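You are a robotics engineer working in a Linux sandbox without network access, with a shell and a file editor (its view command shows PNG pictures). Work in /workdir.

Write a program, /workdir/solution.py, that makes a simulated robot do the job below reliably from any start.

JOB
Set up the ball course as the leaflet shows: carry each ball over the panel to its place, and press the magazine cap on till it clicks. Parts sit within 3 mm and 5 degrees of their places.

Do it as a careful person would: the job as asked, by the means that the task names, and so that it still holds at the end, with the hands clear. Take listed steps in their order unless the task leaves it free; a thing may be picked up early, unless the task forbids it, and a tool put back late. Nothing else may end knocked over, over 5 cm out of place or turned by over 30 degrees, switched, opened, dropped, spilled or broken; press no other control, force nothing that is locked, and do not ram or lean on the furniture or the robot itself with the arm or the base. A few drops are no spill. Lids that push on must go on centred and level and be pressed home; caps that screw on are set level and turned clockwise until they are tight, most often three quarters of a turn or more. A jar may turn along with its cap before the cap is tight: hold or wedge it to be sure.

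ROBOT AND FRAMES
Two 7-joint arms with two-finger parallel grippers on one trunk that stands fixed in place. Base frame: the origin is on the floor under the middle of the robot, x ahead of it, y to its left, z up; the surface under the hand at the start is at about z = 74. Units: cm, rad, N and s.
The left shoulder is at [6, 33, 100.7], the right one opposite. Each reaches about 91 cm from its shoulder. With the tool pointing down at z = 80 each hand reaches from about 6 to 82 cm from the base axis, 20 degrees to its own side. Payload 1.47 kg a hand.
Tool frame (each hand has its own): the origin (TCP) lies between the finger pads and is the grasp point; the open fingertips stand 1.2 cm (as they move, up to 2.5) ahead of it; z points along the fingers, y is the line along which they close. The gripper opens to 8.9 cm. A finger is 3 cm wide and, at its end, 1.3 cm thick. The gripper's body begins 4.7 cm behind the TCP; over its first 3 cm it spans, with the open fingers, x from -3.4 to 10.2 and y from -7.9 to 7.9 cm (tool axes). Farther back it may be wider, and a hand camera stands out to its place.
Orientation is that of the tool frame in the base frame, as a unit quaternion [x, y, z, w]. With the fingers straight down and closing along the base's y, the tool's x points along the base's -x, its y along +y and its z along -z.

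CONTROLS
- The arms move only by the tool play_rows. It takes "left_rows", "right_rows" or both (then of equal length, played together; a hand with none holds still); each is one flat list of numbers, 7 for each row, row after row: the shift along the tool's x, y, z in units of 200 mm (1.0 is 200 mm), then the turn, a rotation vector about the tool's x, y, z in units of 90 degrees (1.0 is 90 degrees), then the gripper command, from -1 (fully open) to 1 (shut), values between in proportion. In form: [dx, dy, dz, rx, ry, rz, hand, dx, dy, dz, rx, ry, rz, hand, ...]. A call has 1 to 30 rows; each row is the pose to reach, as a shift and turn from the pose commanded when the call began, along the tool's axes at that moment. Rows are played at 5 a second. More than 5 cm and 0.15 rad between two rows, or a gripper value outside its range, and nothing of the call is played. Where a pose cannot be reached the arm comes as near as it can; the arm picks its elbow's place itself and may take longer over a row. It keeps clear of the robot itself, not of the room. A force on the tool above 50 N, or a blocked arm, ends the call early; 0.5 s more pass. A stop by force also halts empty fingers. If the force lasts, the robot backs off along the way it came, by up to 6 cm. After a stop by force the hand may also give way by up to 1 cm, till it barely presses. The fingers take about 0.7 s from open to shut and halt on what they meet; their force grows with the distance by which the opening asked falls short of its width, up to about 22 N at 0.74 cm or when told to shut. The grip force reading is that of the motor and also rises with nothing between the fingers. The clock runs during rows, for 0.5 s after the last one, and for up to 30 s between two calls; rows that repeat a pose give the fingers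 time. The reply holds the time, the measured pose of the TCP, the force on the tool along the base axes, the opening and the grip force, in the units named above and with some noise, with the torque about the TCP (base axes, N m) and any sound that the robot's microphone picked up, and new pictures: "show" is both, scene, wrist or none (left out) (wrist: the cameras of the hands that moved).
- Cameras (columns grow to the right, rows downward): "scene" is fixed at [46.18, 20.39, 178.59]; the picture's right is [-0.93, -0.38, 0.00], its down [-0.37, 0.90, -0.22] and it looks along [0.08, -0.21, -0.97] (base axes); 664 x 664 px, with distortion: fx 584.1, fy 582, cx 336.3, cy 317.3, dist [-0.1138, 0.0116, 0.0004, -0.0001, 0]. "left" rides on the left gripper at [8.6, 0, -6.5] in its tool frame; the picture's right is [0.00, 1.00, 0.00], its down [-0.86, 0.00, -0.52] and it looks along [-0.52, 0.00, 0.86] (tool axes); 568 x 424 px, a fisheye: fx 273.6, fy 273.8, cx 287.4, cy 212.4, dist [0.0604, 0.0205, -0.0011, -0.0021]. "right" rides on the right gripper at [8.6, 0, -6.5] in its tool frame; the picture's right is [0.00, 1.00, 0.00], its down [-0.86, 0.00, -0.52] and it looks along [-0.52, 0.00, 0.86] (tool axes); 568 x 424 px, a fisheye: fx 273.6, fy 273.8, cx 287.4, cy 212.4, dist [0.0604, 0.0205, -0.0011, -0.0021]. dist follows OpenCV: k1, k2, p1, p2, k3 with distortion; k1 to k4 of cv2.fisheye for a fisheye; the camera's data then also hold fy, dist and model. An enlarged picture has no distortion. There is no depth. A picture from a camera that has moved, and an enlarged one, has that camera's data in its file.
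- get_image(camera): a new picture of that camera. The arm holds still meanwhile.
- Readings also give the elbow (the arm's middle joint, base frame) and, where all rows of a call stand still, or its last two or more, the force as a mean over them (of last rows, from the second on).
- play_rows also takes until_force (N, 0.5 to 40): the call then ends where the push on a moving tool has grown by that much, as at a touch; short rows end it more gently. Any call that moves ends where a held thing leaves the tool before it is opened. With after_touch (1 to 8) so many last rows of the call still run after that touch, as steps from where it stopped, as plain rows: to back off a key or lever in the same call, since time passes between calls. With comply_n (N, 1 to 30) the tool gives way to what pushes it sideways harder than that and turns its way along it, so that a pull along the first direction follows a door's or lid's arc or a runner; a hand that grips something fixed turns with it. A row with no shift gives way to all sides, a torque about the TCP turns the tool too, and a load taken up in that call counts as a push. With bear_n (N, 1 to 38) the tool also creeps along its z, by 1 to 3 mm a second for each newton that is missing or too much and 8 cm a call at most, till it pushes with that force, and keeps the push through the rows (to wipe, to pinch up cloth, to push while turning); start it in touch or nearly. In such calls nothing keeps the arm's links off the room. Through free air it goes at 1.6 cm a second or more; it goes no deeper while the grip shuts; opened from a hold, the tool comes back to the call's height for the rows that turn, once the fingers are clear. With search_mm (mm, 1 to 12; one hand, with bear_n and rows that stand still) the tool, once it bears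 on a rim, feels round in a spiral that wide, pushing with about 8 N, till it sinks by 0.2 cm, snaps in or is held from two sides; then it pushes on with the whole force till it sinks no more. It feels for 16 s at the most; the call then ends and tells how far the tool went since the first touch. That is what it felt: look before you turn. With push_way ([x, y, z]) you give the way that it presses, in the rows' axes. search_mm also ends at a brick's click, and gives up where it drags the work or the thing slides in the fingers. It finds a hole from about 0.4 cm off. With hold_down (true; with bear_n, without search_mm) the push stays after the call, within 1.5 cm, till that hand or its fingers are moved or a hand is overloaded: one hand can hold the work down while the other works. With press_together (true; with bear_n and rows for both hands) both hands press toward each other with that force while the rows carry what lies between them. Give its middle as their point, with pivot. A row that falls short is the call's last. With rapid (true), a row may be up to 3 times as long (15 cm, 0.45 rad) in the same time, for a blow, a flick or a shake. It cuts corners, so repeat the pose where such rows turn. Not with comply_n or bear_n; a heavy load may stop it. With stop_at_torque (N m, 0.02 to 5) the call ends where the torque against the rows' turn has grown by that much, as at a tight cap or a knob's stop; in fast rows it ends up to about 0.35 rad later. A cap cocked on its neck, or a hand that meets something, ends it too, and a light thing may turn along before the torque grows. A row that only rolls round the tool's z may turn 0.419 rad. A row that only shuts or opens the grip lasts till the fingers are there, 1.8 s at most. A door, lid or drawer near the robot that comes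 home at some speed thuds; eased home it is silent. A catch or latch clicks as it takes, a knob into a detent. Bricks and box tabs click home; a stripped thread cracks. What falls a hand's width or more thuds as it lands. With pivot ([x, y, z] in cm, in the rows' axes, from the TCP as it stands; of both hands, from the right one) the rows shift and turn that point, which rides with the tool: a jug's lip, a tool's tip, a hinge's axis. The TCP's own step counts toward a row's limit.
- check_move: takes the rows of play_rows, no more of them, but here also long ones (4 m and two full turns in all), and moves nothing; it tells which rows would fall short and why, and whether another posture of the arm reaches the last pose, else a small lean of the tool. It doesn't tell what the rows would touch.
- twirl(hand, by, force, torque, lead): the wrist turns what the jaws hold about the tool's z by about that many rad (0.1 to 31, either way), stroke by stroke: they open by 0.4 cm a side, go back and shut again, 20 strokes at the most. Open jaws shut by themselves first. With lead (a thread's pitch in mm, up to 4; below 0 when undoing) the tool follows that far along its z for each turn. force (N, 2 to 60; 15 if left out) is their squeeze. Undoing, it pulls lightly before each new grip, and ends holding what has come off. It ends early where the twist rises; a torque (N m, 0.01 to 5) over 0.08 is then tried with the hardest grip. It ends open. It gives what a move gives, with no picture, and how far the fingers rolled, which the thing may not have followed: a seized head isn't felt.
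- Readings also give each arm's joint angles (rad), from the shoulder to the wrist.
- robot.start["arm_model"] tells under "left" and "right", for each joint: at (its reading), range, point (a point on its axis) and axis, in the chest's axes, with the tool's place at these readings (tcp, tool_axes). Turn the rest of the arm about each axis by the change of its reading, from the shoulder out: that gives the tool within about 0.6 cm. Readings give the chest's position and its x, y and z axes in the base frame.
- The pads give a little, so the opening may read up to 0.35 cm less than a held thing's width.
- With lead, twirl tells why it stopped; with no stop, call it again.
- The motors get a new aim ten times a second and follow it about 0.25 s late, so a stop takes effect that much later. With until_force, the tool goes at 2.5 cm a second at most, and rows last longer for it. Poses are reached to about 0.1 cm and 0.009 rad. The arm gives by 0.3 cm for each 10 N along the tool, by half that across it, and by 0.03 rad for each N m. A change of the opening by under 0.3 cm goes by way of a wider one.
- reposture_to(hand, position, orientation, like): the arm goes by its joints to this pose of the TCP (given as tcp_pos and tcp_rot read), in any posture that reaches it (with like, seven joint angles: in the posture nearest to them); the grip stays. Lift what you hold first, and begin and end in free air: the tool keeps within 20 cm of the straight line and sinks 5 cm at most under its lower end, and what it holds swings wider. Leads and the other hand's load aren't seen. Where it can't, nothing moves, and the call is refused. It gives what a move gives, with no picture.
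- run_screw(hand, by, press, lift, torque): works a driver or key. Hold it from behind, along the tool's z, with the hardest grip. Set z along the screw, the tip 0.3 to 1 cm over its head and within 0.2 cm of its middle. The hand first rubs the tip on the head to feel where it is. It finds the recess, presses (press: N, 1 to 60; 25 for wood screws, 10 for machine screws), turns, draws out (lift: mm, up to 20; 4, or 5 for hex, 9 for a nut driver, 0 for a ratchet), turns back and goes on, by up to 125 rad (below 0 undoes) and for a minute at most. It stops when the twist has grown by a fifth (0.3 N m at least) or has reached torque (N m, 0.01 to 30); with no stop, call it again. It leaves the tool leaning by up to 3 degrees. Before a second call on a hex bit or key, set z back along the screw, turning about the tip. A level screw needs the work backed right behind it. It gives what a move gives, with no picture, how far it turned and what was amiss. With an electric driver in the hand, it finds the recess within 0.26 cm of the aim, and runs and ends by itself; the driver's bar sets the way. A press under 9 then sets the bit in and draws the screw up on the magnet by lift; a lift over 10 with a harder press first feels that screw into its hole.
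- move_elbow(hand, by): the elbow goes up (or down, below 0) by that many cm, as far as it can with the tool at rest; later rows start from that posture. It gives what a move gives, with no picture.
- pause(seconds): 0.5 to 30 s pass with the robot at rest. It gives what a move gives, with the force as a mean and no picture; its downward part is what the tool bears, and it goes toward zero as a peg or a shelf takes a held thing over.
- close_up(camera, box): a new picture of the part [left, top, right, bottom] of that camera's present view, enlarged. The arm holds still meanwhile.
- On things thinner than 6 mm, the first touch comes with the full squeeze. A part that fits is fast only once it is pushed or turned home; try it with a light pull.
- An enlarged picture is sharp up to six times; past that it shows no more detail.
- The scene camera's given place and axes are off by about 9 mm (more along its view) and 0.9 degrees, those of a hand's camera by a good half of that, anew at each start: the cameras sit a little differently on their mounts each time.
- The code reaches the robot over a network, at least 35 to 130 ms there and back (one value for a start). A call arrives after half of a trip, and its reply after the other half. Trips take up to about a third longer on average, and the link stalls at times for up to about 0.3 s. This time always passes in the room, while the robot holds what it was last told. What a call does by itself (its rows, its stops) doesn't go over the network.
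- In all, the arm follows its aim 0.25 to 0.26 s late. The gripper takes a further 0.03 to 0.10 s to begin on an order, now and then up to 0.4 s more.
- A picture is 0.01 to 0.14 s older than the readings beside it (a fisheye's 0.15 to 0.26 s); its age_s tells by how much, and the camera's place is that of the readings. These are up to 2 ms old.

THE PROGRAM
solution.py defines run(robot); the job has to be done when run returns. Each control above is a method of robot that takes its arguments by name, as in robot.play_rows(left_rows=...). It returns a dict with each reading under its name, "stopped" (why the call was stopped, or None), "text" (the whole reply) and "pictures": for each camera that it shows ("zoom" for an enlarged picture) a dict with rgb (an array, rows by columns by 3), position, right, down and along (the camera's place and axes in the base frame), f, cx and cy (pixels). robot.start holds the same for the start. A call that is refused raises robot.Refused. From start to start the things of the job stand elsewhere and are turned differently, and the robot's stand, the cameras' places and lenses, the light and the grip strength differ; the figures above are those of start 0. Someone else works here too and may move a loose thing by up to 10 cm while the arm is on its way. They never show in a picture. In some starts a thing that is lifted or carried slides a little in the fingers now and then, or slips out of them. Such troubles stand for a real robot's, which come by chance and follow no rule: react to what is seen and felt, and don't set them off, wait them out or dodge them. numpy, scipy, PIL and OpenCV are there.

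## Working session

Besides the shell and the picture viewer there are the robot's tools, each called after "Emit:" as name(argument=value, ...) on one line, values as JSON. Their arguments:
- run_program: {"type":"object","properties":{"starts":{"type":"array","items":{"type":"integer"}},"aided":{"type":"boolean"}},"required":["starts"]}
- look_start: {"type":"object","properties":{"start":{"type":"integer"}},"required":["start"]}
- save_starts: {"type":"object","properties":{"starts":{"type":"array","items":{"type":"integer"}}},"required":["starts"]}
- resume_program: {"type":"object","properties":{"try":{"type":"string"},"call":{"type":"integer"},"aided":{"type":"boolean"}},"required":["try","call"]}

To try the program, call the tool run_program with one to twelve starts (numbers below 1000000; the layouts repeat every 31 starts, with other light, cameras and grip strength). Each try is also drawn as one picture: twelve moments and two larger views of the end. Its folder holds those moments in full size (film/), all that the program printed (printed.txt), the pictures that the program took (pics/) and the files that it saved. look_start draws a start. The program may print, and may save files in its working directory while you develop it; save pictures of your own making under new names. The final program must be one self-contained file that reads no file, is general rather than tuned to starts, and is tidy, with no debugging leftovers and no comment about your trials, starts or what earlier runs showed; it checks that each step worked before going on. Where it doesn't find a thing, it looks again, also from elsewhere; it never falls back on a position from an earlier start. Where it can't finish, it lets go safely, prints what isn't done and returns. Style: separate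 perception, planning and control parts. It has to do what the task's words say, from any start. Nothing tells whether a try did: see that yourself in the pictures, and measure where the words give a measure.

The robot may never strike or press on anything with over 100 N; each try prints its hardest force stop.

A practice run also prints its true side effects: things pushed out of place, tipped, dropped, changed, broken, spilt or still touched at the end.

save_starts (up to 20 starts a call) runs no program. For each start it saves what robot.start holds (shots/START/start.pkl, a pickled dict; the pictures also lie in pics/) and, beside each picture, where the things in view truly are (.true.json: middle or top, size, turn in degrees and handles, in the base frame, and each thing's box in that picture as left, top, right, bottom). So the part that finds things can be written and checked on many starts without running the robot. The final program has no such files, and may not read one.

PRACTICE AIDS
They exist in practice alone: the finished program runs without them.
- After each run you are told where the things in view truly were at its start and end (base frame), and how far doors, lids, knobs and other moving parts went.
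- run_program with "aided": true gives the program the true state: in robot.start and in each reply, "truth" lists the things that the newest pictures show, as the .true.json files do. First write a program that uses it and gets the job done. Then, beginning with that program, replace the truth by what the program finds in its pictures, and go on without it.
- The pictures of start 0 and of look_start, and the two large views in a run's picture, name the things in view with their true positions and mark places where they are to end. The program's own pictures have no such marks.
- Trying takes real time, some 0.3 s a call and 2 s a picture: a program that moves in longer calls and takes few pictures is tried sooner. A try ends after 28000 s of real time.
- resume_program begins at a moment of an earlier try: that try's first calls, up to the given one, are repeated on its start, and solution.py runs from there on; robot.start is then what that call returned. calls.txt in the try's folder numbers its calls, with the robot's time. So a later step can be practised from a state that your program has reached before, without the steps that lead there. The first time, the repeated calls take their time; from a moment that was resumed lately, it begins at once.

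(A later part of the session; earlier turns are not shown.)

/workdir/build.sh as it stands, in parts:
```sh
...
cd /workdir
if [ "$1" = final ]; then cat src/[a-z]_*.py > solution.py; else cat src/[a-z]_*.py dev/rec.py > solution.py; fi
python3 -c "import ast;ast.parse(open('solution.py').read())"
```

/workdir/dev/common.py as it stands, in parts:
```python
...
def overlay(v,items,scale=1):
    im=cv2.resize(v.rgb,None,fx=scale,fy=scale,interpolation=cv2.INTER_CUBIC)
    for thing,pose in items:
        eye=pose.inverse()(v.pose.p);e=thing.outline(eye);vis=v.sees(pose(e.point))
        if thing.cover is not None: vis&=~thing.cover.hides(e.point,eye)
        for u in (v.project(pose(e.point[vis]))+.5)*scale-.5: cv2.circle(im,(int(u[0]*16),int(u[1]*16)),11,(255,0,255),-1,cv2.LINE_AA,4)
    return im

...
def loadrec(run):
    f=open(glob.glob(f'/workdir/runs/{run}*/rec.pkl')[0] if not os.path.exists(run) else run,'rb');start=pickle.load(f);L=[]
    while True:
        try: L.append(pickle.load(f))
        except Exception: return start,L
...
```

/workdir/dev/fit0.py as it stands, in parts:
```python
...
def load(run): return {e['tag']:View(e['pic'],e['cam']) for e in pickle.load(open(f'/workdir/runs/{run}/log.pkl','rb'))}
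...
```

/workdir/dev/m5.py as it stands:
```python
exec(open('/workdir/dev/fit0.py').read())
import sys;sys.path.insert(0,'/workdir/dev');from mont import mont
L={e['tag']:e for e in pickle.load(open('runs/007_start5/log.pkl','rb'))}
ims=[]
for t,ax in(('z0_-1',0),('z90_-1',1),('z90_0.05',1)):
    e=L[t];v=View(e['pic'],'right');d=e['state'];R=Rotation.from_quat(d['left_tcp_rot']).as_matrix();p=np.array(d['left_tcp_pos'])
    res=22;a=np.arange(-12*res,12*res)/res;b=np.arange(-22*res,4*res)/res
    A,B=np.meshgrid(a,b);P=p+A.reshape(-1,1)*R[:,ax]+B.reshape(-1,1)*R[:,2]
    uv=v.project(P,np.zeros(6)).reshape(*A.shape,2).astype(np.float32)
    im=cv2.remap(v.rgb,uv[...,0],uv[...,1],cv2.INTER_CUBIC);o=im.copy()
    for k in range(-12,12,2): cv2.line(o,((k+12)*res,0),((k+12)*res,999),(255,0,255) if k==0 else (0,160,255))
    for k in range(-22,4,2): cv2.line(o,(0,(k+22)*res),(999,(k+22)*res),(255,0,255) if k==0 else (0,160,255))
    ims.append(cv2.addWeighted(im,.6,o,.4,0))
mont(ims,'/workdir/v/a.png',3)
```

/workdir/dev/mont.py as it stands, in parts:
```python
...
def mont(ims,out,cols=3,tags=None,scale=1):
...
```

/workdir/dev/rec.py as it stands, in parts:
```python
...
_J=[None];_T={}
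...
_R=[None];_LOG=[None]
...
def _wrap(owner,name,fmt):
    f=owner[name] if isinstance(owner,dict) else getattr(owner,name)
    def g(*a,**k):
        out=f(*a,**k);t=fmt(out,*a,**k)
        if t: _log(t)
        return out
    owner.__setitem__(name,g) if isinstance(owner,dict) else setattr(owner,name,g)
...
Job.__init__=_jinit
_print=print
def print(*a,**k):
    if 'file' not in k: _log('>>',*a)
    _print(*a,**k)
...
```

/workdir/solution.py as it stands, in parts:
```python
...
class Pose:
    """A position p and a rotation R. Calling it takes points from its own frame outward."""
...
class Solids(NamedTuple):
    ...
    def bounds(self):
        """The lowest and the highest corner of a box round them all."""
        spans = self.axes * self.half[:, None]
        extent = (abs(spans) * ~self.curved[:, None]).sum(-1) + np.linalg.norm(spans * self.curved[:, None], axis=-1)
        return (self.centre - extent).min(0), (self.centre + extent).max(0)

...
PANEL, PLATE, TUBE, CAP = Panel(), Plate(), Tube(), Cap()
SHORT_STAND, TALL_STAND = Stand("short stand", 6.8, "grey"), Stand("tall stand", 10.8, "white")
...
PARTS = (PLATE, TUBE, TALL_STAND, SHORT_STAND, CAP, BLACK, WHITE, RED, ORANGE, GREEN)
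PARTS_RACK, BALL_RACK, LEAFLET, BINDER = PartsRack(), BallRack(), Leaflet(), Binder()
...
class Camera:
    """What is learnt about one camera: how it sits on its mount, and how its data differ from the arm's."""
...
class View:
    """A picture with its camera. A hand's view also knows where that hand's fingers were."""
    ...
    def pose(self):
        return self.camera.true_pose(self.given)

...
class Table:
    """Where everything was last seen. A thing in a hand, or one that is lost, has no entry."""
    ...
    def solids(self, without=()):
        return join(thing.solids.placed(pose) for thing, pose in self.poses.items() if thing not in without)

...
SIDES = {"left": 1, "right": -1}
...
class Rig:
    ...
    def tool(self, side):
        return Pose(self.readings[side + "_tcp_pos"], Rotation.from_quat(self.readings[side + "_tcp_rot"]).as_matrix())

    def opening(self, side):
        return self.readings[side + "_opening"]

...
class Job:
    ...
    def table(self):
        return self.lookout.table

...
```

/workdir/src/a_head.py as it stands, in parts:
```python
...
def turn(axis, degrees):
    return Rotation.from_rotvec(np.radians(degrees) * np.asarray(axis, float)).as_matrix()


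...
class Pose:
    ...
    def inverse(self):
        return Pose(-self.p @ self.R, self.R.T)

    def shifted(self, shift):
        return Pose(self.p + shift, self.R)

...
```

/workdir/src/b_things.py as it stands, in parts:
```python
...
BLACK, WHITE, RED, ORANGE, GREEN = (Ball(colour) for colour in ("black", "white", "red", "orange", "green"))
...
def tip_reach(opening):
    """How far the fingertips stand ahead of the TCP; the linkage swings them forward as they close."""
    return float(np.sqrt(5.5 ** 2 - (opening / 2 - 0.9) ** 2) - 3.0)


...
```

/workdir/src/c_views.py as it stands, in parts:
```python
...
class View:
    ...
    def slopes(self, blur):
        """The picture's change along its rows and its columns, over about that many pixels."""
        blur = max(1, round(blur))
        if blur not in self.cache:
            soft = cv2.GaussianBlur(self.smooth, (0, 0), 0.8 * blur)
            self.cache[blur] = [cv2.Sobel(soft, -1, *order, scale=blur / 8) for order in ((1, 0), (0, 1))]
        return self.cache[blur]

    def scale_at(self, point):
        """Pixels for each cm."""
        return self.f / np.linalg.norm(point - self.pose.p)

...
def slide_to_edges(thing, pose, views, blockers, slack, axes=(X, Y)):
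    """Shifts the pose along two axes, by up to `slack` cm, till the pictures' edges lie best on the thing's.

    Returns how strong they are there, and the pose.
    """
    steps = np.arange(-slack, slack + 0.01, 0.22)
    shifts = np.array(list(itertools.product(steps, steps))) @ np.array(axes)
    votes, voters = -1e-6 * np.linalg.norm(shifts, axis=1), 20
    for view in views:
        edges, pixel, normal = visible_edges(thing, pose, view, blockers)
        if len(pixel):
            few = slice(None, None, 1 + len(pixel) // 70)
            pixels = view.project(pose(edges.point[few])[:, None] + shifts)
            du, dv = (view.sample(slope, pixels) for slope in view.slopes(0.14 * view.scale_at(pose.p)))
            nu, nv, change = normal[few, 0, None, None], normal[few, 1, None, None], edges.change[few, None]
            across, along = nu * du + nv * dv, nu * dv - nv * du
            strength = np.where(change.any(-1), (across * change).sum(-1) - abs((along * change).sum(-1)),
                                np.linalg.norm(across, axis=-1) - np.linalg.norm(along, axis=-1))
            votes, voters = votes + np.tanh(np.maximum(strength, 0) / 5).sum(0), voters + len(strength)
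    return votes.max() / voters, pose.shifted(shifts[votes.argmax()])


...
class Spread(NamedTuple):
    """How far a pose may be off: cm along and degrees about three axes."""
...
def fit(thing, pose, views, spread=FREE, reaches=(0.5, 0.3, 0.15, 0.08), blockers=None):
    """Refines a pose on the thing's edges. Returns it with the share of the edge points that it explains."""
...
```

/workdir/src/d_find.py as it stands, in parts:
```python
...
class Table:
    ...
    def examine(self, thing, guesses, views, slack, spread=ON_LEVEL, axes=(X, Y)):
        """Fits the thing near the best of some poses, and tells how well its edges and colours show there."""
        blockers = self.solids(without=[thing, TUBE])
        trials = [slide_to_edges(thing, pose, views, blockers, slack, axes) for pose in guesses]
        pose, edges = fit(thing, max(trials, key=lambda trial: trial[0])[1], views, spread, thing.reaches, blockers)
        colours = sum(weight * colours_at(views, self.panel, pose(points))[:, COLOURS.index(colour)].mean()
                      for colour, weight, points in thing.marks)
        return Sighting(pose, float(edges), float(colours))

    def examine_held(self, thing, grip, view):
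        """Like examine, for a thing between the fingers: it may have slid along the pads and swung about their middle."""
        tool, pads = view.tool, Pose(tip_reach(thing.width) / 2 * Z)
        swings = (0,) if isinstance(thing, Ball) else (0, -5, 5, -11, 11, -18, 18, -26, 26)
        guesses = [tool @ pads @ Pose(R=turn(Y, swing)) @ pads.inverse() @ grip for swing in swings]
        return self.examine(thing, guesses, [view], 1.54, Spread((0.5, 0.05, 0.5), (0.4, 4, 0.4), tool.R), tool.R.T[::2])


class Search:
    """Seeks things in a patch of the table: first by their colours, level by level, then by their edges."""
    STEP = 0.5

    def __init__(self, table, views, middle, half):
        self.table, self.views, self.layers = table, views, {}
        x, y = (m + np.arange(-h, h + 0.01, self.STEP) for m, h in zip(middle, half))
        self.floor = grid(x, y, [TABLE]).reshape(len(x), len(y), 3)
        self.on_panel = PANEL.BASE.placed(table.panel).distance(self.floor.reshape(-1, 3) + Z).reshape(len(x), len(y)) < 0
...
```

```bash
cd /workdir/runs; f(){ echo "== $1"; awk -v a=$2 -v b=$3 '$1>=a && $1<=b' 013_start$1/dev.log | cut -c1-170; }; f 96 78 100; f 94 26 41; f 101 22 42 | grep -v "9v\|4v"; f 95 26 64 | grep -v "4v"
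```

```text
== 96
 79 140    ex black ball 1vz 0.92 0.00 [-1.6 -1.3 -2.8] [-0. -5. -0.] at [55.43 16.32 79.24] TERR [-0.7  0.2 -2.6] t13
 79 140   confirm black ball True
 79 140 PLAN white ball left 1.2 [ 36.  -3.  77. -50.  -0.   0.] [ 56.  16.  93. -10.  -0.  -0.]
 81 143    ex white ball 1v 1.00 0.76 [ 1.2 -0.4 -0. ] [ -0.  -0. 656.] at [36.52 -2.76 75.9 ] TERR [ 0.2 -0.6  0. ] t0
 81 143    ex short stand 1v 0.77 0.05 [ 0.5 -0.1 -0. ] [ -0.   0. 543.] at [45.64 -7.45 74.  ] TERR [ 0.4 -0.5  0. ] t0
 83 145    ex white ball 1vz 1.00 0.49 [-0.4  0.   0. ] [0. 0. 0.] at [36.48 -2.76 75.9 ] TERR [-0.2 -0.6  0. ] t0
 86 150    ex white ball 1vz 0.57 -0.07 [-7.2  9.  -7.6] [-0. -0. -0.] at [35.84 -1.79 75.14] TERR [-6.6  9.1 -7.6] t0
 86 150   grip [-1.31 -0.04  2.31] [-11.5  -0.4   7.6] [0. 0. 0.] open 3.76
 89 155    ex white ball 1vz 0.35 0.85 [-10.2   2.4 -20.6] [-0. -0.  0.] at [54.36 16.87 92.4 ] TERR [-10.4   2.7 -20. ] t0
 89 155   grip [-1.21 -0.07  3.6 ] [-10.5  -0.7  20.5] [-0.  0. -0.] open 3.76
 91 157    ex white ball 1vz 0.46 0.92 [-14.8   3.2 -12.4] [-0. -0. -0.] at [54.15 16.66 92.88] TERR [-25.5   5.6 -32.2] t1
 91 157   grip [-2.72 -0.14  4.85] [-15.1  -0.6  12.5] [0. 0. 0.] open 3.76
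 93 159    ex white ball 1vz 0.44 0.92 [0.6 0.3 0.3] [ 0.  0. -0.] at [55.51 16.7  94.4 ] TERR [-24.9   6.  -33. ] t1
 93 159   grip [-2.72 -0.14  4.85] [0. 0. 0.] [0. 0. 0.] open 3.76
 96 164   over [ 1.1  0.9 -0.6] F [0.8 0.3 0.3]
 97 166    call play_rows thud, thud 
 97 166    TRUE slide white ball [-27.8   1.8 149.6] tilt 13 at [55.5, 16.3, 79.5] open 5.26
 99 168    ex white ball 1vz 0.42 -0.51 [14.  -3.4 13.8] [0. 2. 0.] at [57.   16.12 84.7 ] TERR [15.  -1.8 52. ] t13
 99 168   confirm white ball True
 99 168 PLAN red ball right 1.9 [ 69. -10.  77.  50.  -0.   0.] [55. 16. 93. 50. 12. -0.]
== 94
 26  51    ex hurdle plate 1vz 0.80 0.90 [ 0.1 -0.3 -0.1] [2. 0. 5.] at [40.04  4.78 74.79] TERR [ 0.4 -0.3  0.4] t0
 29  56    ex hurdle plate 1vz 1.00 0.89 [-0.4 -0.1 -0.6] [-2.  4.  1.] at [40.05  4.77 74.73] TERR [-0.2 -0.4 -1.2] t0
 29  56   grip [-0.15 -0.    7.94] [0. 0. 0.] [0. 0. 0.] open 0.57
 32  62    ex hurdle plate 1vz 0.96 0.82 [ 0.5 -0.2  0.2] [ 1.  1. -2.] at [55.48 -4.84 83.58] TERR [ 0.6 -0.4  0.3] t0
 32  62   grip [-0.15 -0.    7.94] [0. 0. 0.] [0. 0. 0.] open 0.57
 37  74   over [0.2 0.2 3.3] F [-0.4 -0.2 -0.4]
 38  77    call play_rows None stopped in row 7 (right hand): the force on the tool changed by as much as was asked; the 
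 38  77   over [ 0.4  0.1 -0.1] F [ 1.  -1.1 -0.1]
 41  80    ex hurdle plate 1vz 1.00 0.90 [-8.   1.8 -7.2] [20. 67.  6.] at [54.73 -4.79 76.28] TERR [-5.9  1.2 -6.8] t0
 41  80   confirm hurdle plate False
 41  80 >> Setback: the hurdle plate does not show at its place.
== 101
 22  23 PLAN hurdle plate right 3.4 [39.  3. 83. 90.  0.  0.] [56. -5. 85. -0.  0. -0.]
 24  54    ex hurdle plate 1v 0.93 0.90 [ 0.  -0.9 -0. ] [ 0.  0. -0.] at [39.   3.  74.8] TERR [-0.  -0.   0.5] t0
 24  54    ex short stand 1v 0.80 0.25 [-0.1 -0.  -0. ] [  -0.   -0. -425.] at [45.9   6.56 74.  ] TERR [-0.   0.6  0. ] t0
 24  54    ex tall stand 1v 0.85 1.05 [ 0.2 -0.  -0. ] [ -0.   0. 714.] at [33.85  4.1  74.  ] TERR [ 0.5  1.  -0. ] t0
 26  56    ex hurdle plate 1vz 0.95 0.90 [ 0.1  0.3 -0.3] [ 7. -1.  0.] at [39.01  3.03 74.77] TERR [ 0.1 -0.   0.2] t0
 27  59    call play_rows None stopped in row 12 (right hand): the force on the tool changed by as much as was asked; the
 27  59 >> Setback: the fingers met something on their way to the hurdle plate.
 35  66 PLAN hurdle plate left 3.4 [ 39.   3.  83. -90.  -0.   0.] [56. -5. 85. -0.  0. -0.]
 38  74    ex hurdle plate 1v 0.97 0.90 [ 0.6 -0.5 -0. ] [-0.  0. -2.] at [39.08  3.   74.77] TERR [ 0.7 -0.3  0.2] t0
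 38  74    ex short stand 1v 0.78 1.08 [-0.1 -1.5 -0. ] [   0.   -0. -355.] at [45.95  6.43 74.  ] TERR [ 0.5 -0.7 -0. ] t0
 38  74    ex tall stand 1v 0.75 1.27 [ 0.6 -1.4 -0. ] [  0.   0. 150.] at [33.9   3.97 74.  ] TERR [ 1.  -0.3 -0. ] t0
 38  74    ex green ball 1v 1.00 0.95 [ 0.9 -0.9 -0. ] [  -0.    0. 1268.] at [43.23 -8.73 75.9 ] TERR [ 0.3 -0.3  0. ] t0
 40  76    ex hurdle plate 1vz 0.99 0.90 [-0.7  0.2 -0.1] [-9.  4.  1.] at [39.01  3.02 74.77] TERR [0.2 0.2 0.2] t0
 41  80    call play_rows None stopped in row 13 (left hand): the force on the tool changed by as much as was asked; the 
 41  80 >> Setback: the fingers met something on their way to the hurdle plate.
== 95
 26  49    ex hurdle plate 1vz 0.90 0.90 [-0.4 -0.  -0.1] [-2.  3.  2.] at [47.07 12.93 74.79] TERR [-0.2 -0.6  0.4] t0
 29  53    ex hurdle plate 1vz 0.95 0.78 [-0.6  0.6 -3.4] [-15.   4.  -1.] at [47.07 12.99 74.45] TERR [ 0.   0.6 -4.1] t0
 29  53   grip [-0.04  0.    7.93] [0. 0. 0.] [0. 0. 0.] open 0.62
 30  55    TRUE slide hurdle plate [ 0.2  1.2 30.6] tilt 0 at [47.0, 12.9, 79.0] open 0.02
 30  55 >> Setback: the hurdle plate slipped out of the fingers.
 31  56    TRUE slide hurdle plate [-0.1  2.9 -0.5] tilt 5 at [46.7, 12.9, 79.1] open 1.5
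 32  57    TRUE slide hurdle plate [ 0.3  1.5 29.8] tilt 6 at [46.6, 12.9, 79.1] open 1.5
 42  70    ex orange ball 6v 0.99 0.97 [ 5.3 -2.   0. ] [  -0.    0. 1238.] at [ 64.05 -37.16  75.9 ] TERR [ 0.5 -0.6  0. ] t0
 42  70    ex green ball 6v 0.83 0.97 [-1.3  4.3  0. ] [   0.    0. 1644.] at [ 56.38 -23.54  76.4 ] TERR [-0.2 -0.4  0. ] t96
 42  70 PLAN hurdle plate left 0.2 [ 46.  13.  84. -90.   0.   0.] [61.  5. 85. -0.  0. -0.]
 45  76    ex hurdle plate 1v 0.64 0.90 [-0.5  0.9 -0. ] [ 0.  0. -2.] at [46.3  12.81 75.6 ] TERR [-3.  -0.9  7.5] t6
 45  76    ex tall stand 1v 0.89 1.09 [ 0.2 -1.4 -0. ] [-0. -0. 56.] at [67.87 23.18 74.  ] TERR [ 0.6 -1.2  0. ] t0
 47  77    ex hurdle plate 1vz 0.30 0.86 [-0.6  1.8 -0. ] [-2.  3. -6.] at [46.24 12.99 75.6 ] TERR [-3.4  1.   7.5] t6
 47  77 PLAN hurdle plate left 0.2 [ 46.  13.  84. -90.   0.   0.] [61.  5. 85. -0.  0. -0.]
 49  79    ex hurdle plate 1v 0.53 0.89 [-0.6 -0.7 -0. ] [-0.  0.  3.] at [46.24 12.74 75.6 ] TERR [-3.6 -1.6  7.5] t6
 49  79    ex tall stand 1v 0.88 1.17 [-0.6 -1.8 -0. ] [  0.   0. 610.] at [67.79 23.14 74.  ] TERR [-0.1 -1.6  0. ] t0
 51  80    ex hurdle plate 1vz 0.34 0.90 [ 0.2  0.6 -0. ] [ -0.  -0. -10.] at [46.25 12.8  75.6 ] TERR [-3.5 -1.   7.5] t6
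 51  80 PLAN hurdle plate left 0.2 [ 46.  13.  84. -90.   0.  -0.] [61.  5. 85. -0.  0. -0.]
 53  82    ex hurdle plate 1v 0.63 0.89 [ 0.1  0.6 -0. ] [-0.  0. -3.] at [46.24 12.8  75.6 ] TERR [-3.6 -1.   7.5] t6
 53  82    ex tall stand 1v 0.87 1.05 [-0.6 -2.1 -0. ] [  0.  -0. 542.] at [67.79 23.11 74.  ] TERR [-0.2 -1.9  0. ] t0
 55  83    ex hurdle plate 1vz 0.34 0.90 [-0.3  0.6 -0. ] [ 1.  3. -7.] at [46.21 12.86 75.6 ] TERR [-3.7 -0.4  7.5] t6
 55  83 PLAN hurdle plate left 0.2 [ 46.  13.  84. -90.   0.  -0.] [61.  5. 85. -0.  0. -0.]
 57  85    ex hurdle plate 1v 0.59 0.90 [-0.1  2.1 -0. ] [ 0.  0. -7.] at [46.23 13.01 75.6 ] TERR [-3.7  1.1  7.5] t6
 57  85    ex tall stand 1v 0.90 1.11 [-0.4 -1.7 -0. ] [  0.  -0. 526.] at [67.81 23.15 74.  ] TERR [ 0.1 -1.5  0. ] t0
 59  86    ex hurdle plate 1vz 0.32 0.73 [-0.4 -0.8 -0. ] [ 0.  6. -0.] at [46.19 12.93 75.6 ] TERR [-3.8  0.3  7.5] t6
 59  86 PLAN hurdle plate left 0.2 [ 46.  13.  84. -90.   0.  -0.] [61.  5. 85. -0.  0. -0.]
 61  88    ex hurdle plate 1v 0.61 0.90 [ 0.1  1.1 -0. ] [ 0.  0. -2.] at [46.24 13.12 75.6 ] TERR [-3.6  2.2  7.5] t6
 61  88    ex tall stand 1v 0.91 1.16 [-0.5 -1.7 -0. ] [  0.  -0. 392.] at [67.8  23.15 74.  ] TERR [-0.  -1.5  0. ] t0
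 63  90    ex hurdle plate 1vz 0.35 0.72 [ 0.1  4.5 -0.1] [ 2. -4. -5.] at [46.25 13.57 75.59] TERR [-3.6  6.7  7.4] t6
 63  90 >> Setback: the hurdle plate could not be made out from above.
```

```bash
cd /workdir/runs; f(){ echo "== $1"; awk -v a=$2 -v b=$3 '$1>=a && $1<=b' 013_start$1/dev.log | cut -c1-170; }; f 93 130 178 | grep -v "4v\|6v"; f 99 133 150;  f 99 172 188
```

```text
== 93
131 217    ex cap 1vz 0.88 1.00 [-0.3 -0.3  1.2] [21. 59. -7.] at [65.53 11.52 89.17] TERR [0.9 0.  1.6] t0
131 217   confirm cap True
131 217 PLAN short stand left 3.4 [ 56.  22.  77. -10.  -7.   0.] [ 61. -11.  84. -10.  70.  -0.]
133 220    ex short stand 1v 0.84 1.35 [ 0.6  0.4 -0. ] [ 0.  0. -1.] at [50.39 23.27 74.77] TERR [ 0.5 -0.2  0.4] t77
133 220    ex tall stand 1v 0.89 1.24 [ 0.6 -0.9 -0. ] [  0.   0. 724.] at [53.07 34.26 74.  ] TERR [ 0.8 -0.4 -0. ] t0
135 222    ex short stand 1vz 0.91 0.45 [-0.4 -0.1 -0.2] [-1. -5. -9.] at [50.35 23.27 74.75] TERR [-0.  -0.5  0.3] t77
138 227    ex short stand 1vz 0.97 0.23 [0.2 0.2 0.2] [ 4. 10. -7.] at [50.36 23.25 74.76] TERR [0.1 0.1 0.2] t77
138 227   grip [-5.79 -0.    3.25] [0. 0. 0.] [0. 0. 0.] open 4.15
141 234    ex short stand 1vz 0.73 0.18 [ 3.9 -0.8 -3.2] [ -4. -31.  -0.] at [ 61.98 -10.95  81.65] TERR [ 2.7 -0.6 -3.6] t1
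141 234   grip [-5.95  0.01  3.73] [-1.6  0.1  4.9] [ 1. 31.  2.] open 4.15
145 241    call play_rows None stopped in row 5 (left hand): the force on the tool changed by as much as was asked; the c
145 241    TRUE slide short stand [ 0.2 -0.3 -1.9] tilt 5 at [61.2, -10.9, 83.0] open 4.15
145 241   over [ 1.8 -0.7 17.9] F [-0.1  0.   1.8]
146 243    call play_rows None stopped in row 6 (left hand): the force on the tool changed by as much as was asked; the c
146 243   over [ 0.4 -0.3 18.3] F [0.3 0.8 1.4]
146 243   over [ 0.4 -0.3 18.3] F [0.3 0.8 1.4]
148 244    ex short stand 1vz 0.41 0.15 [ 5.  -0.7 -0.9] [-10. -70.  -0.] at [ 62.07 -11.06  80.94] TERR [ 7.2 -1.4 -4.6] t6
148 244   grip [-5.86 -0.01  4.23] [ 1.  -0.2  5. ] [ 1. 71.  2.] open 4.15
150 246    ex short stand 1vz 0.50 0.31 [ 1.8 -0.5  0.5] [ -4. -29.   0.] at [ 61.66 -10.99  82.17] TERR [ 6.8 -1.6 -5.4] t10
150 246   grip [-5.74  0.01  4.38] [1.2 0.1 1.5] [ 0. 30.  1.] open 4.15
153 252    call play_rows None stopped in row 5 (left hand): the force on the tool changed by as much as was asked; the c
153 252   over [ 1.2 -0.3 17. ] F [-0.4  0.2  2.5]
154 254    call play_rows None stopped in row 6 (left hand): the force on the tool changed by as much as was asked; the c
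154 254    TRUE slide short stand [-1.2 -0.3 -2.3] tilt 17 at [60.6, -10.7, 83.0] open 4.15
154 254   over [ 0.7 -0.1 16.5] F [ 0.  -0.6  0.2]
154 254   over [ 0.7 -0.1 16.5] F [ 0.  -0.6  0.2]
156 255    ex short stand 1vz 0.44 0.32 [ 3.1 -0.6 -4.2] [ -6. -25.   0.] at [ 61.83 -10.97  80.61] TERR [ 11.5  -2.3 -10. ] t17
156 255   grip [-5.96  0.01  4.86] [-2.3  0.   4.8] [-1. 26. -1.] open 4.15
159 261   over [0.6 0.4 2.5] F [-2.3  0.   0.9]
160 263    TRUE slide short stand [ 0.   0.3 -3.2] tilt 25 at [60.2, -10.6, 81.4] open 4.15
160 263   over [ 1.6  0.4 -5.5] F [-2.3  0.5  0.2]
161 264    TRUE slide short stand [-120.   -33.9  -97.6] tilt 77 at [46.7, -4.7, 75.6] open 5.69
163 267    ex short stand 1vz 0.32 0.17 [  0.5   3.1 -19.6] [48.  2.  1.] at [ 61.55 -10.66  75.45] TERR [130.5 -94.2  33.4] t77
163 267   confirm short stand False
163 267 >> Setback: the short stand does not show at its place.
171 274 PLAN short stand right 5.9 [ 47.   1.  77. 135.   3.  -0.] [ 61. -11.  84.  20.  80.  -0.]
175 284    ex short stand 1v 0.67 1.24 [-0.3 -0.4 -0. ] [-0. -0.  8.] at [50.86 -3.71 74.77] TERR [-0.   0.1  0.4] t77
175 284    ex green ball 1v 0.97 0.78 [-0.2 -0.9 -0. ] [    0.    -0. -1290.] at [55.66  0.94 75.9 ] TERR [ 0.6 -0.6 -0. ] t77
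177 286    ex short stand 1vz 0.76 1.15 [ 0.1 -0.5 -0.1] [ 3.  3. -7.] at [50.87 -3.76 74.76] TERR [ 0.3 -0.3  0.5] t77
178 289    call play_rows None stopped in row 11 (right hand): the force on the tool changed by as much as was asked; the
178 289 >> Setback: the fingers met something on their way to the short stand.
== 99
134 211    ex short stand 1v 0.90 0.13 [ 0.  -0.5 -0. ] [   0.    0. -406.] at [50.77 24.8  74.  ] TERR [0.7 0.  0. ] t0
134 211    ex tall stand 1v 0.91 1.13 [ 0.7 -0.7 -0. ] [  0.   0. 122.] at [34.56 28.66 74.  ] TERR [ 0.6 -0.4 -0. ] t0
136 212    ex short stand 1vz 0.85 0.76 [-1.4  0.3 -0. ] [ 1.  7. 39.] at [50.63 24.83 74.  ] TERR [-0.5  0.3 -0. ] t0
139 216    ex short stand 1vz 0.71 1.15 [-0.4 -0.4 -0.3] [-8.  1.  0.] at [50.61 24.9  73.97] TERR [-0.6  0.3 -0.3] t1
139 216   grip [0.21 0.   7.27] [0. 0. 0.] [0. 0. 0.] open 4.12
141 223    TRUE slide short stand [ 0.6 -0.5  7. ] tilt 0 at [46.8, -11.0, 84.6] open 4.12
142 223    ex short stand 1vz 0.77 0.93 [-0.5  0.5 -6.9] [8. 7. 0.] at [ 46.68 -10.94  81.21] TERR [-1.   0.3  0.1] t0
142 223   grip [0.15 0.01 7.96] [-0.7  0.1  6.9] [ -1. -11.  -0.] open 4.12
144 224    ex short stand 1vz 0.77 1.01 [0.1 0.2 0.1] [-1. -1. -0.] at [ 46.41 -11.03  82.17] TERR [-0.6  0.8 -0.3] t0
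144 224   grip [0.15 0.01 7.96] [0. 0. 0.] [0. 0. 0.] open 4.12
147 230   over [ 0.6 -0.3  0.4] F [ 0.1 -1.   0.8]
148 232    call play_rows None stopped in row 5 (left hand): the force on the tool changed by as much as was asked; the c
148 232   over [ 0.5 -0.4 -0.4] F [-0.8 -0.4 -0.1]
149 233    TRUE slide short stand [-1.5  1.8 -0.5] tilt 0 at [46.5, -11.0, 80.8] open 5.72
== 99
173 268    ex orange ball 1vz 1.00 0.97 [-0.5  0.   0. ] [-0.  0. -2.] at [ 41.03 -44.75  75.9 ] TERR [0.3 0.5 0. ] t0
176 273    ex orange ball 1vz 0.76 0.85 [-0.1  0.4  0.2] [-1. -2. -0.] at [ 41.02 -44.7   75.92] TERR [0.2 0.  0.2] t1
176 273   grip [-0.07  0.    1.29] [0. 0. 0.] [0. 0. 0.] open 3.78
178 279    TRUE slide orange ball [ 0.4 -0.3 -5.5] tilt 0 at [46.3, -10.8, 89.4] open 3.78
179 279    ex orange ball 1vz 0.89 0.95 [-0.3  0.4  5.6] [ 1. -2. -0.] at [ 46.24 -10.81  89.42] TERR [-0.6 -0.1  0.2] t0
179 279   grip [-0.09 -0.05  0.72] [-0.2 -0.5 -5.6] [0. 2. 0.] open 3.78
181 281    ex orange ball 1vz 0.85 0.95 [-0.3  0.  -0.2] [ 0. -1. -0.] at [ 46.45 -10.91  88.62] TERR [-0.5  0.9  0.2] t0
181 281   grip [-0.09 -0.05  0.72] [0. 0. 0.] [0. 0. 0.] open 3.78
185 287    call play_rows None stopped in row 10 (right hand): the force on the tool changed by as much as was asked; the
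185 287   over [0.6 0.1 2.9] F [ 1.  -0.2  0.3]
186 288    TRUE slide orange ball [-1.2  0.   2.8] tilt 5 at [46.5, -11.0, 85.6] open 5.28
188 290    ex orange ball 1vz 1.00 1.00 [ 0.2  0.  -0.4] [ 0. -0. -0.] at [ 46.51 -10.97  85.57] TERR [ 0.1  0.3 -0.3] t5
188 290   confirm orange ball True
188 290 PLAN green ball right 1.0 [ 32. -23.  77.  10.  -0.   0.] [ 55. -11.  91.  10.   0.  -0.]
```

```bash
cd /workdir; python3 - <<'E'
s=open('dev/rec.py').read()
s=s.replace("_print=print\n","""import sys
_S=[None]
def _state(o,self,camera,picture):
    j=_J[0]
    if j is None or j.table is None: return
    if _S[0] is None: _S[0]=open('state.pkl','wb')
    f=sys._getframe();callers=[]
    while f: callers.append(f.f_code.co_name);f=f.f_back
    h=j.handler;P=lambda p:None if p is None else (p.p,p.R)
    pickle.dump(dict(n=_R[0].n,camera=camera,callers=callers[2:12],tool=P(o.tool),opening=o.opening,
        cams={n:(P(c.fault),np.mean(c.offsets,0) if c.offsets else None,c.table_colour) for n,c in self.cameras.items()},
        poses={t.name:P(p) for t,p in j.table.poses.items()},done=[t.name for t in j.done],
        tools={s:(P(self.tool(s)),self.opening(s)) for s in SIDES},
        held=h and h.thing and (h.side,h.thing.name,P(h.grip))),_S[0]);_S[0].flush()
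_wrap(Rig,'view',_state)
_print=print
""",1)
open('dev/rec.py','w').write(s)
E
cat > dev/replay.py <<'E'
"""replay.py run: runs that try's own code on its recorded replies, with the present recorder (writes state.pkl)"""
import sys,os,pickle,shutil,tempfile
run='/workdir/runs/'+sys.argv[1]
f=open(run+'/rec.pkl','rb');start=pickle.load(f)
class R:
    class Refused(Exception): pass
    def __getattr__(s,name):
        def call(**k):
            n,a,r=pickle.load(f);assert n==name,(n,name)
            return r
        return call
r=R();r.start=start
code=open(run+'/solution.py').read().split('# ---- development recorder')[0]+open('/workdir/dev/rec.py').read()
d=tempfile.mkdtemp();os.chdir(d);G={};exec(compile(code,'x','exec'),G);G['run'](r)
shutil.copy('state.pkl',run);shutil.rmtree(d)
E
cat >> dev/common.py <<'E'

THINGS={t.name:t for t in (PANEL,PARTS_RACK,BALL_RACK,LEAFLET,BINDER,*PARTS)}
TNAMES={PLATE:'hurdle plate',TUBE:'magazine tube',CAP:'magazine cap',SHORT_STAND:'short ball stand',TALL_STAND:'tall ball stand'}
def mid(th): lo,hi=th.solids.bounds();return (lo+hi)/2
class Case:
    def __init__(s,run,d,reply):
        s.run,s.d,s.n,s.callers,s.truth,s.reply=run,d,d['n'],d['callers'],reply.get('truth',[]),reply
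        s.table=Table(Pose(*d['poses']['panel']),{THINGS[k]:Pose(*v) for k,v in d['poses'].items()})
        s.side,s.thing,s.grip=(d['held'][0],THINGS[d['held'][1]],Pose(*d['held'][2])) if d['held'] else (None,)*3
    @cached_property
    def view(s):
        d=s.d;cam=Camera(d['camera']);fault,off,col=d['cams'][d['camera']];cam.fault=Pose(*fault);cam.table_colour=col
        v=View(list(s.reply['pictures'].values())[0],cam,d['tool'] and Pose(*d['tool']),d['opening'])
        if off is not None: cam.offsets=[off]
        return v
    def true(s,th,near):
        L=[t for t in s.truth if t['name']==TNAMES.get(th,'practice ball')]
        return min(L,key=lambda t:np.linalg.norm(t['centre']-near)) if L else None
    def terr(s,th,pose,near=None):
        t=s.true(th,pose(mid(th)) if near is None else near);return (pose(mid(th))-t['centre'])*10 if t else np.full(3,np.nan)
def cases(run,caller=None):
    run=os.path.basename(glob.glob(f'/workdir/runs/{run}*')[0]) if not os.path.exists(f'/workdir/runs/{run}') else run
    start,L=loadrec(f'/workdir/runs/{run}/rec.pkl');L=[l for l in L if 'refused' not in l[2]];f=open(f'/workdir/runs/{run}/state.pkl','rb');out=[]
    while True:
        try: d=pickle.load(f)
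        except Exception: return out
        if caller is None or caller in d['callers']: out.append(Case(run,d,L[d['n']-1][2]))
def runs(pat): return [os.path.basename(r) for r in sorted(glob.glob('/workdir/runs/'+pat))]
E
cd dev; ls ../runs | grep 013 | xargs -P2 -n1 python3 replay.py 2>&1 | grep -v Setback | tail -20; df -h /workdir | tail -1; du -sh /workdir/runs
```

```text
Not done: hurdle plate, tube, black ball, white ball, red ball, cap, short stand, tall stand, orange ball, green ball
real 32 cpu 31
Not done: hurdle plate, tube, black ball, white ball, red ball, cap, short stand, tall stand, orange ball, green ball
real 43 cpu 42
Not done: short stand, tall stand, orange ball, green ball
real 34 cpu 34
Not done: hurdle plate, tube, black ball, white ball, red ball, cap, short stand, tall stand, orange ball, green ball
real 31 cpu 31
Not done: hurdle plate, tube, black ball, white ball, red ball, cap, short stand, tall stand, orange ball, green ball
real 28 cpu 28
Not done: red ball, cap, short stand, tall stand, orange ball, green ball
real 39 cpu 39
The ball course is set up.
real 30 cpu 29
The ball course is set up.
real 37 cpu 36
/dev/vda        252G  2.9G   79G   4% /
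1.4G	/workdir/runs
```

```bash
cd /workdir/dev; cat > t9.py <<'E'
from common import *
ims=[]
for run in runs('013*'):
    for c in cases(run,'measure_grip'):
        if c.thing is PLATE: continue
        v=c.view;s=c.table.examine_held(c.thing,c.grip,v);e=c.terr(c.thing,s.pose,(v.tool@c.grip).p)
        bad=np.linalg.norm(e)>2
        print(run[4:],c.n,c.thing,'%.2f'%s.edges,e.round(1),'BAD' if bad else '') if bad or len(sys.argv)>1 else 0
        if c.thing is WHITE and len(ims)<9 and 'take' in c.callers or c.thing is WHITE and bad and len(ims)<9:
            t=c.true(c.thing,v.tool.p);ims.append(overlay(v,[(c.thing,Pose(t['centre'])),(c.thing,s.pose)]))
mont(ims,'/workdir/v/a.png',3,None,0.8)
E
python3 t9.py
```

```text
start93 68 black ball 0.45 [  8.8 -10.    7.7] BAD
start93 88 white ball 0.56 [  7.5   6.1 -12.9] BAD
start93 92 white ball 0.59 [ 6.5  6.6 -8.8] BAD
start93 94 white ball 0.42 [ 10.1   9.6 -15.6] BAD
start93 141 short stand 0.73 [ 2.7 -0.6 -3.6] BAD
start93 148 short stand 0.41 [ 7.2 -1.4 -4.6] BAD
start93 150 short stand 0.50 [ 6.8 -1.6 -5.4] BAD
start93 156 short stand 0.44 [ 11.5  -2.3 -10. ] BAD
start96 50 tube 0.52 [-3.4  0.5 -1.5] BAD
start96 70 black ball 1.00 [-0.6  1.1 -1.6] BAD
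start96 86 white ball 0.57 [-6.6  9.1 -7.6] BAD
start96 89 white ball 0.35 [-10.4   2.7 -20. ] BAD
start96 91 white ball 0.46 [-25.5   5.6 -32.2] BAD
start96 93 white ball 0.44 [-24.9   6.  -33. ] BAD
start98 86 white ball 0.57 [-5.7  4.2 -5.8] BAD
```

View /workdir/v/a.png

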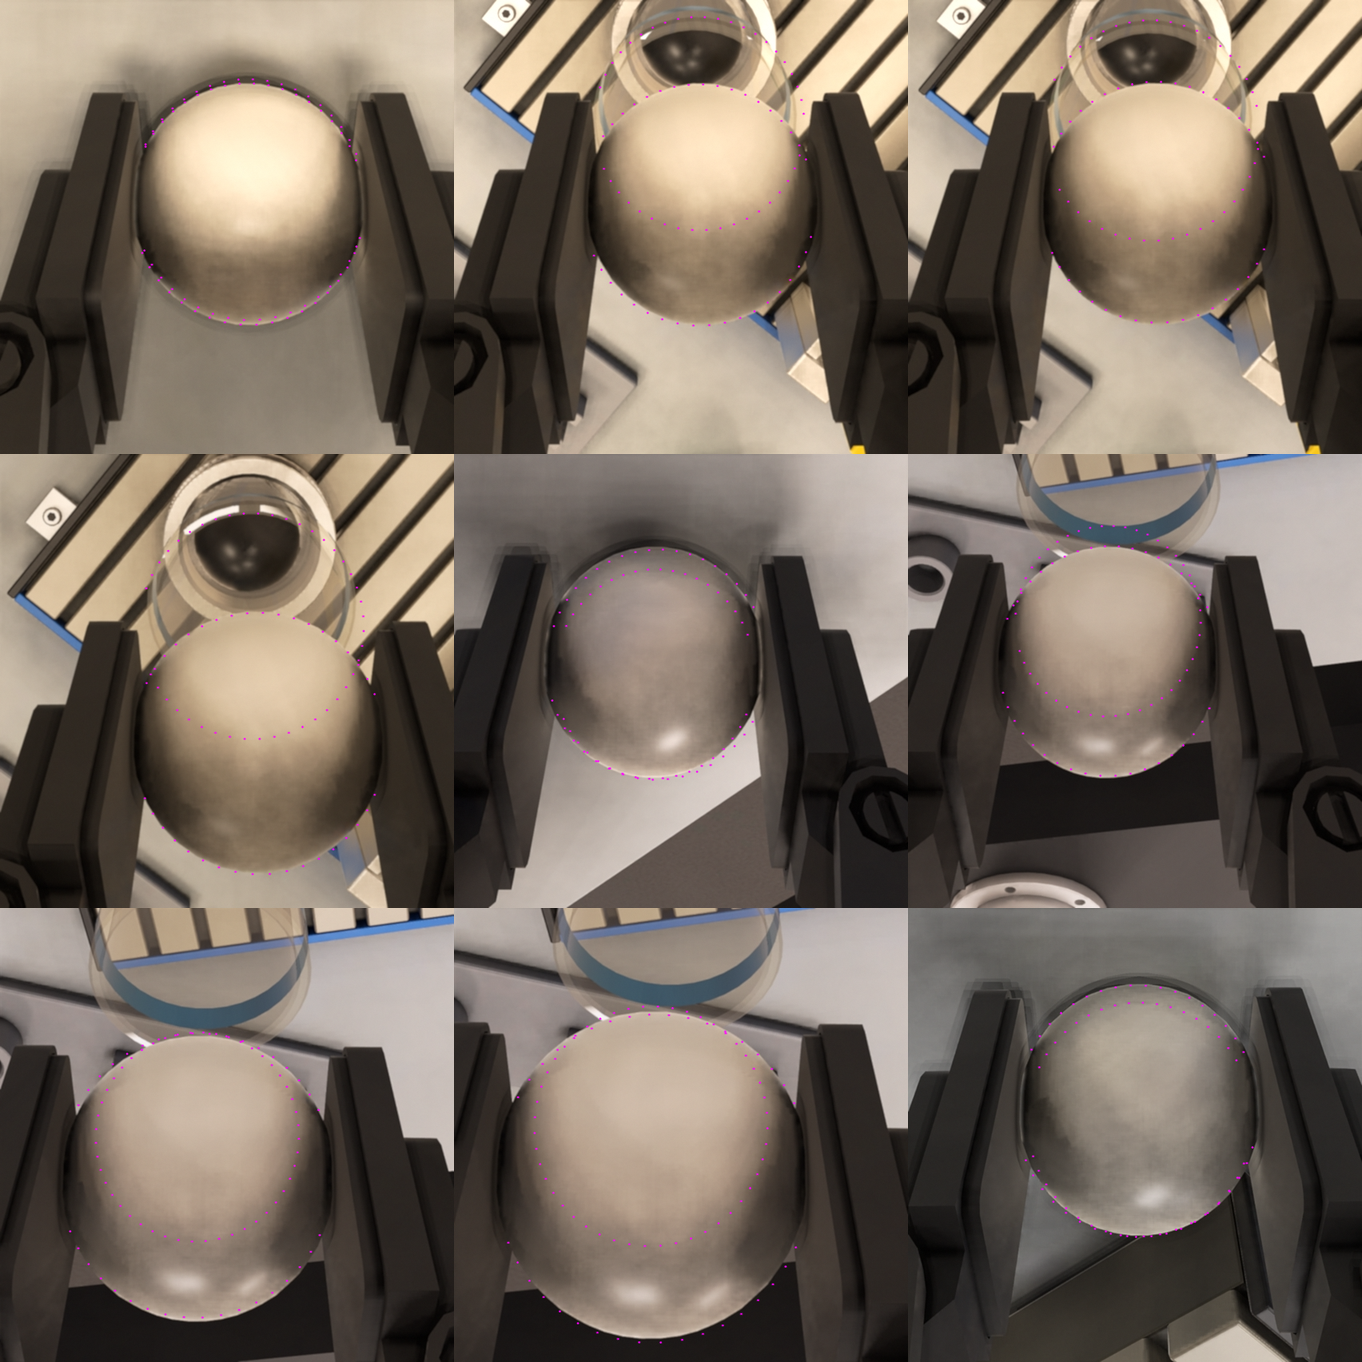

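```bash
cd /workdir; cat > dev/ed.py <<'E'
def sub(f,a,b):
    f='/workdir/'+f;s=open(f).read();assert a in s,(f,a);open(f,'w').write(s.replace(a,b,1))
def between(f,a,b,new):
    """replaces from a up to (not including) b"""
    f='/workdir/'+f;s=open(f).read();i=s.index(a);j=s.index(b,i+1) if b else len(s);open(f,'w').write(s[:i]+new+s[j:])
E
cd dev; python3 - <<'E'
from ed import *
sub('src/c_views.py','''    steps = np.arange(-slack, slack + 0.01, 0.22)
''','''    step = np.clip(3 / min(view.scale_at(pose.p) for view in views), 0.08, 0.22)
    steps = step * np.arange(-round(slack / step), round(slack / step) + 1)
''')
sub('src/c_views.py','view.slopes(0.14 * view.scale_at(pose.p))','view.slopes(0.64 * step * view.scale_at(pose.p))')
between('src/d_find.py','    def examine_held','class Search','''    def examine_held(self, thing, grip, views):
        """Like examine, for a thing between the fingers of the first view's hand.

        It may have slid along the pads and swung about their middle.
        """
        tool, pads = views[0].tool, Pose(tip_reach(thing.width) / 2 * Z)
        spread = Spread((0.5, 0.05, 0.5), (0.4, 4, 0.4), tool.R)
        kept = self.examine(thing, [tool @ grip], views, 0, spread)
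        swings = (0,) if isinstance(thing, Ball) else (0, -3, 3, -6, 6, -10, 10, -14, 14, -19, 19, -25, 25)
        guesses = [tool @ pads @ Pose(R=turn(Y, swing)) @ pads.inverse() @ grip for swing in swings]
        slid = self.examine(thing, guesses, views, 1.3, spread, tool.R.T[::2])
        return slid if slid.edges > kept.edges + 0.05 else kept


''')
sub('src/d_find.py','''        pose, edges = fit(thing, max(trials, key=lambda trial: trial[0])[1], views, spread, thing.reaches, blockers)
''','''        reaches = thing.reaches if all(view.plain for view in views) else (0.15, 0.12, 0.1, 0.08)
        pose, edges = fit(thing, max(trials, key=lambda trial: trial[0])[1], views, spread, reaches, blockers)
''')
sub('dev/t9.py','c.grip,v)','c.grip,[v])')
E
cat > t9.py <<'E'
from common import *
rng=np.random.default_rng(0)
for run in runs('013*'):
    for c in cases(run,'measure_grip'):
        if c.thing is PLATE: continue
        v=c.view;t=c.true(c.thing,v.tool.p);g=c.grip
        g=g.shifted(v.tool.inverse()(t['centre'])*[1,0,1]-g(mid(c.thing))*[1,0,1])
        out=[]
        for d in (np.zeros(3),np.array([0,0,0.7]),rng.normal(size=3)*[.5,0,.5]):
            t0=time.time();s=c.table.examine_held(c.thing,g.shifted(d),[v]);e=c.terr(c.thing,s.pose,v.tool.p)
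            out.append((round(s.edges,2),round(float(np.linalg.norm(e)),1)))
        if max(o[1] for o in out)>1.5 or min(o[0] for o in out)<0.6: print(run[4:],c.n,c.thing,out,'%.1fs'%(time.time()-t0))
E
python3 t9.py
```

```text
start93 85 white ball [(0.97, 0.7), (0.67, 22.9), (0.97, 0.7)] 0.1s
start93 108 red ball [(0.59, 0.5), (0.59, 0.5), (0.59, 0.5)] 0.1s
start93 138 short stand [(0.96, 0.3), (0.63, 6.2), (0.96, 0.3)] 0.5s
start93 141 short stand [(0.94, 0.4), (0.78, 5.1), (0.78, 5.0)] 0.4s
start93 148 short stand [(0.59, 8.8), (0.61, 8.8), (0.53, 9.3)] 0.5s
start93 150 short stand [(0.59, 6.5), (0.64, 8.9), (0.52, 8.4)] 0.5s
start96 50 tube [(0.59, 0.4), (0.6, 0.4), (0.61, 0.4)] 0.3s
start96 70 black ball [(1.0, 2.1), (1.0, 2.1), (0.87, 4.8)] 0.1s
start96 91 white ball [(0.97, 0.5), (0.46, 7.3), (0.97, 0.5)] 0.1s
start98 53 tube [(0.63, 0.6), (0.34, 5.8), (0.63, 0.6)] 0.3s
start98 68 black ball [(0.97, 1.6), (0.97, 1.6), (0.97, 1.6)] 0.1s
start98 139 short stand [(0.71, 0.9), (0.56, 1.2), (0.56, 1.3)] 0.4s
start98 191 green ball [(0.42, 0.6), (0.42, 0.6), (0.42, 0.6)] 0.1s
start99 52 tube [(0.59, 1.0), (0.59, 1.0), (0.59, 1.0)] 0.3s
start99 195 green ball [(0.44, 0.8), (0.44, 0.8), (0.42, 0.8)] 0.1s
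```

```bash
cd /workdir/dev; cat > t10.py <<'E'
from common import *
ims=[]
for run,n,d in (('013_start93',85,.7),('013_start98',191,0),('013_start96',70,0),('013_start93',141,.7),('013_start93',148,0),('013_start98',53,.7)):
    c=[c for c in cases(run) if c.n==n][0]
    v=c.view;t=c.true(c.thing,v.tool.p);g=c.grip
    g=g.shifted(v.tool.inverse()(t['centre'])*[1,0,1]-g(mid(c.thing))*[1,0,1])
    s=c.table.examine_held(c.thing,g.shifted(d*Z),[v]);ims.append(overlay(v,[(c.thing,s.pose)]))
mont(ims,'/workdir/v/a.png',3,None,0.9)
E
python3 t10.py
```

```text
(no output)
```

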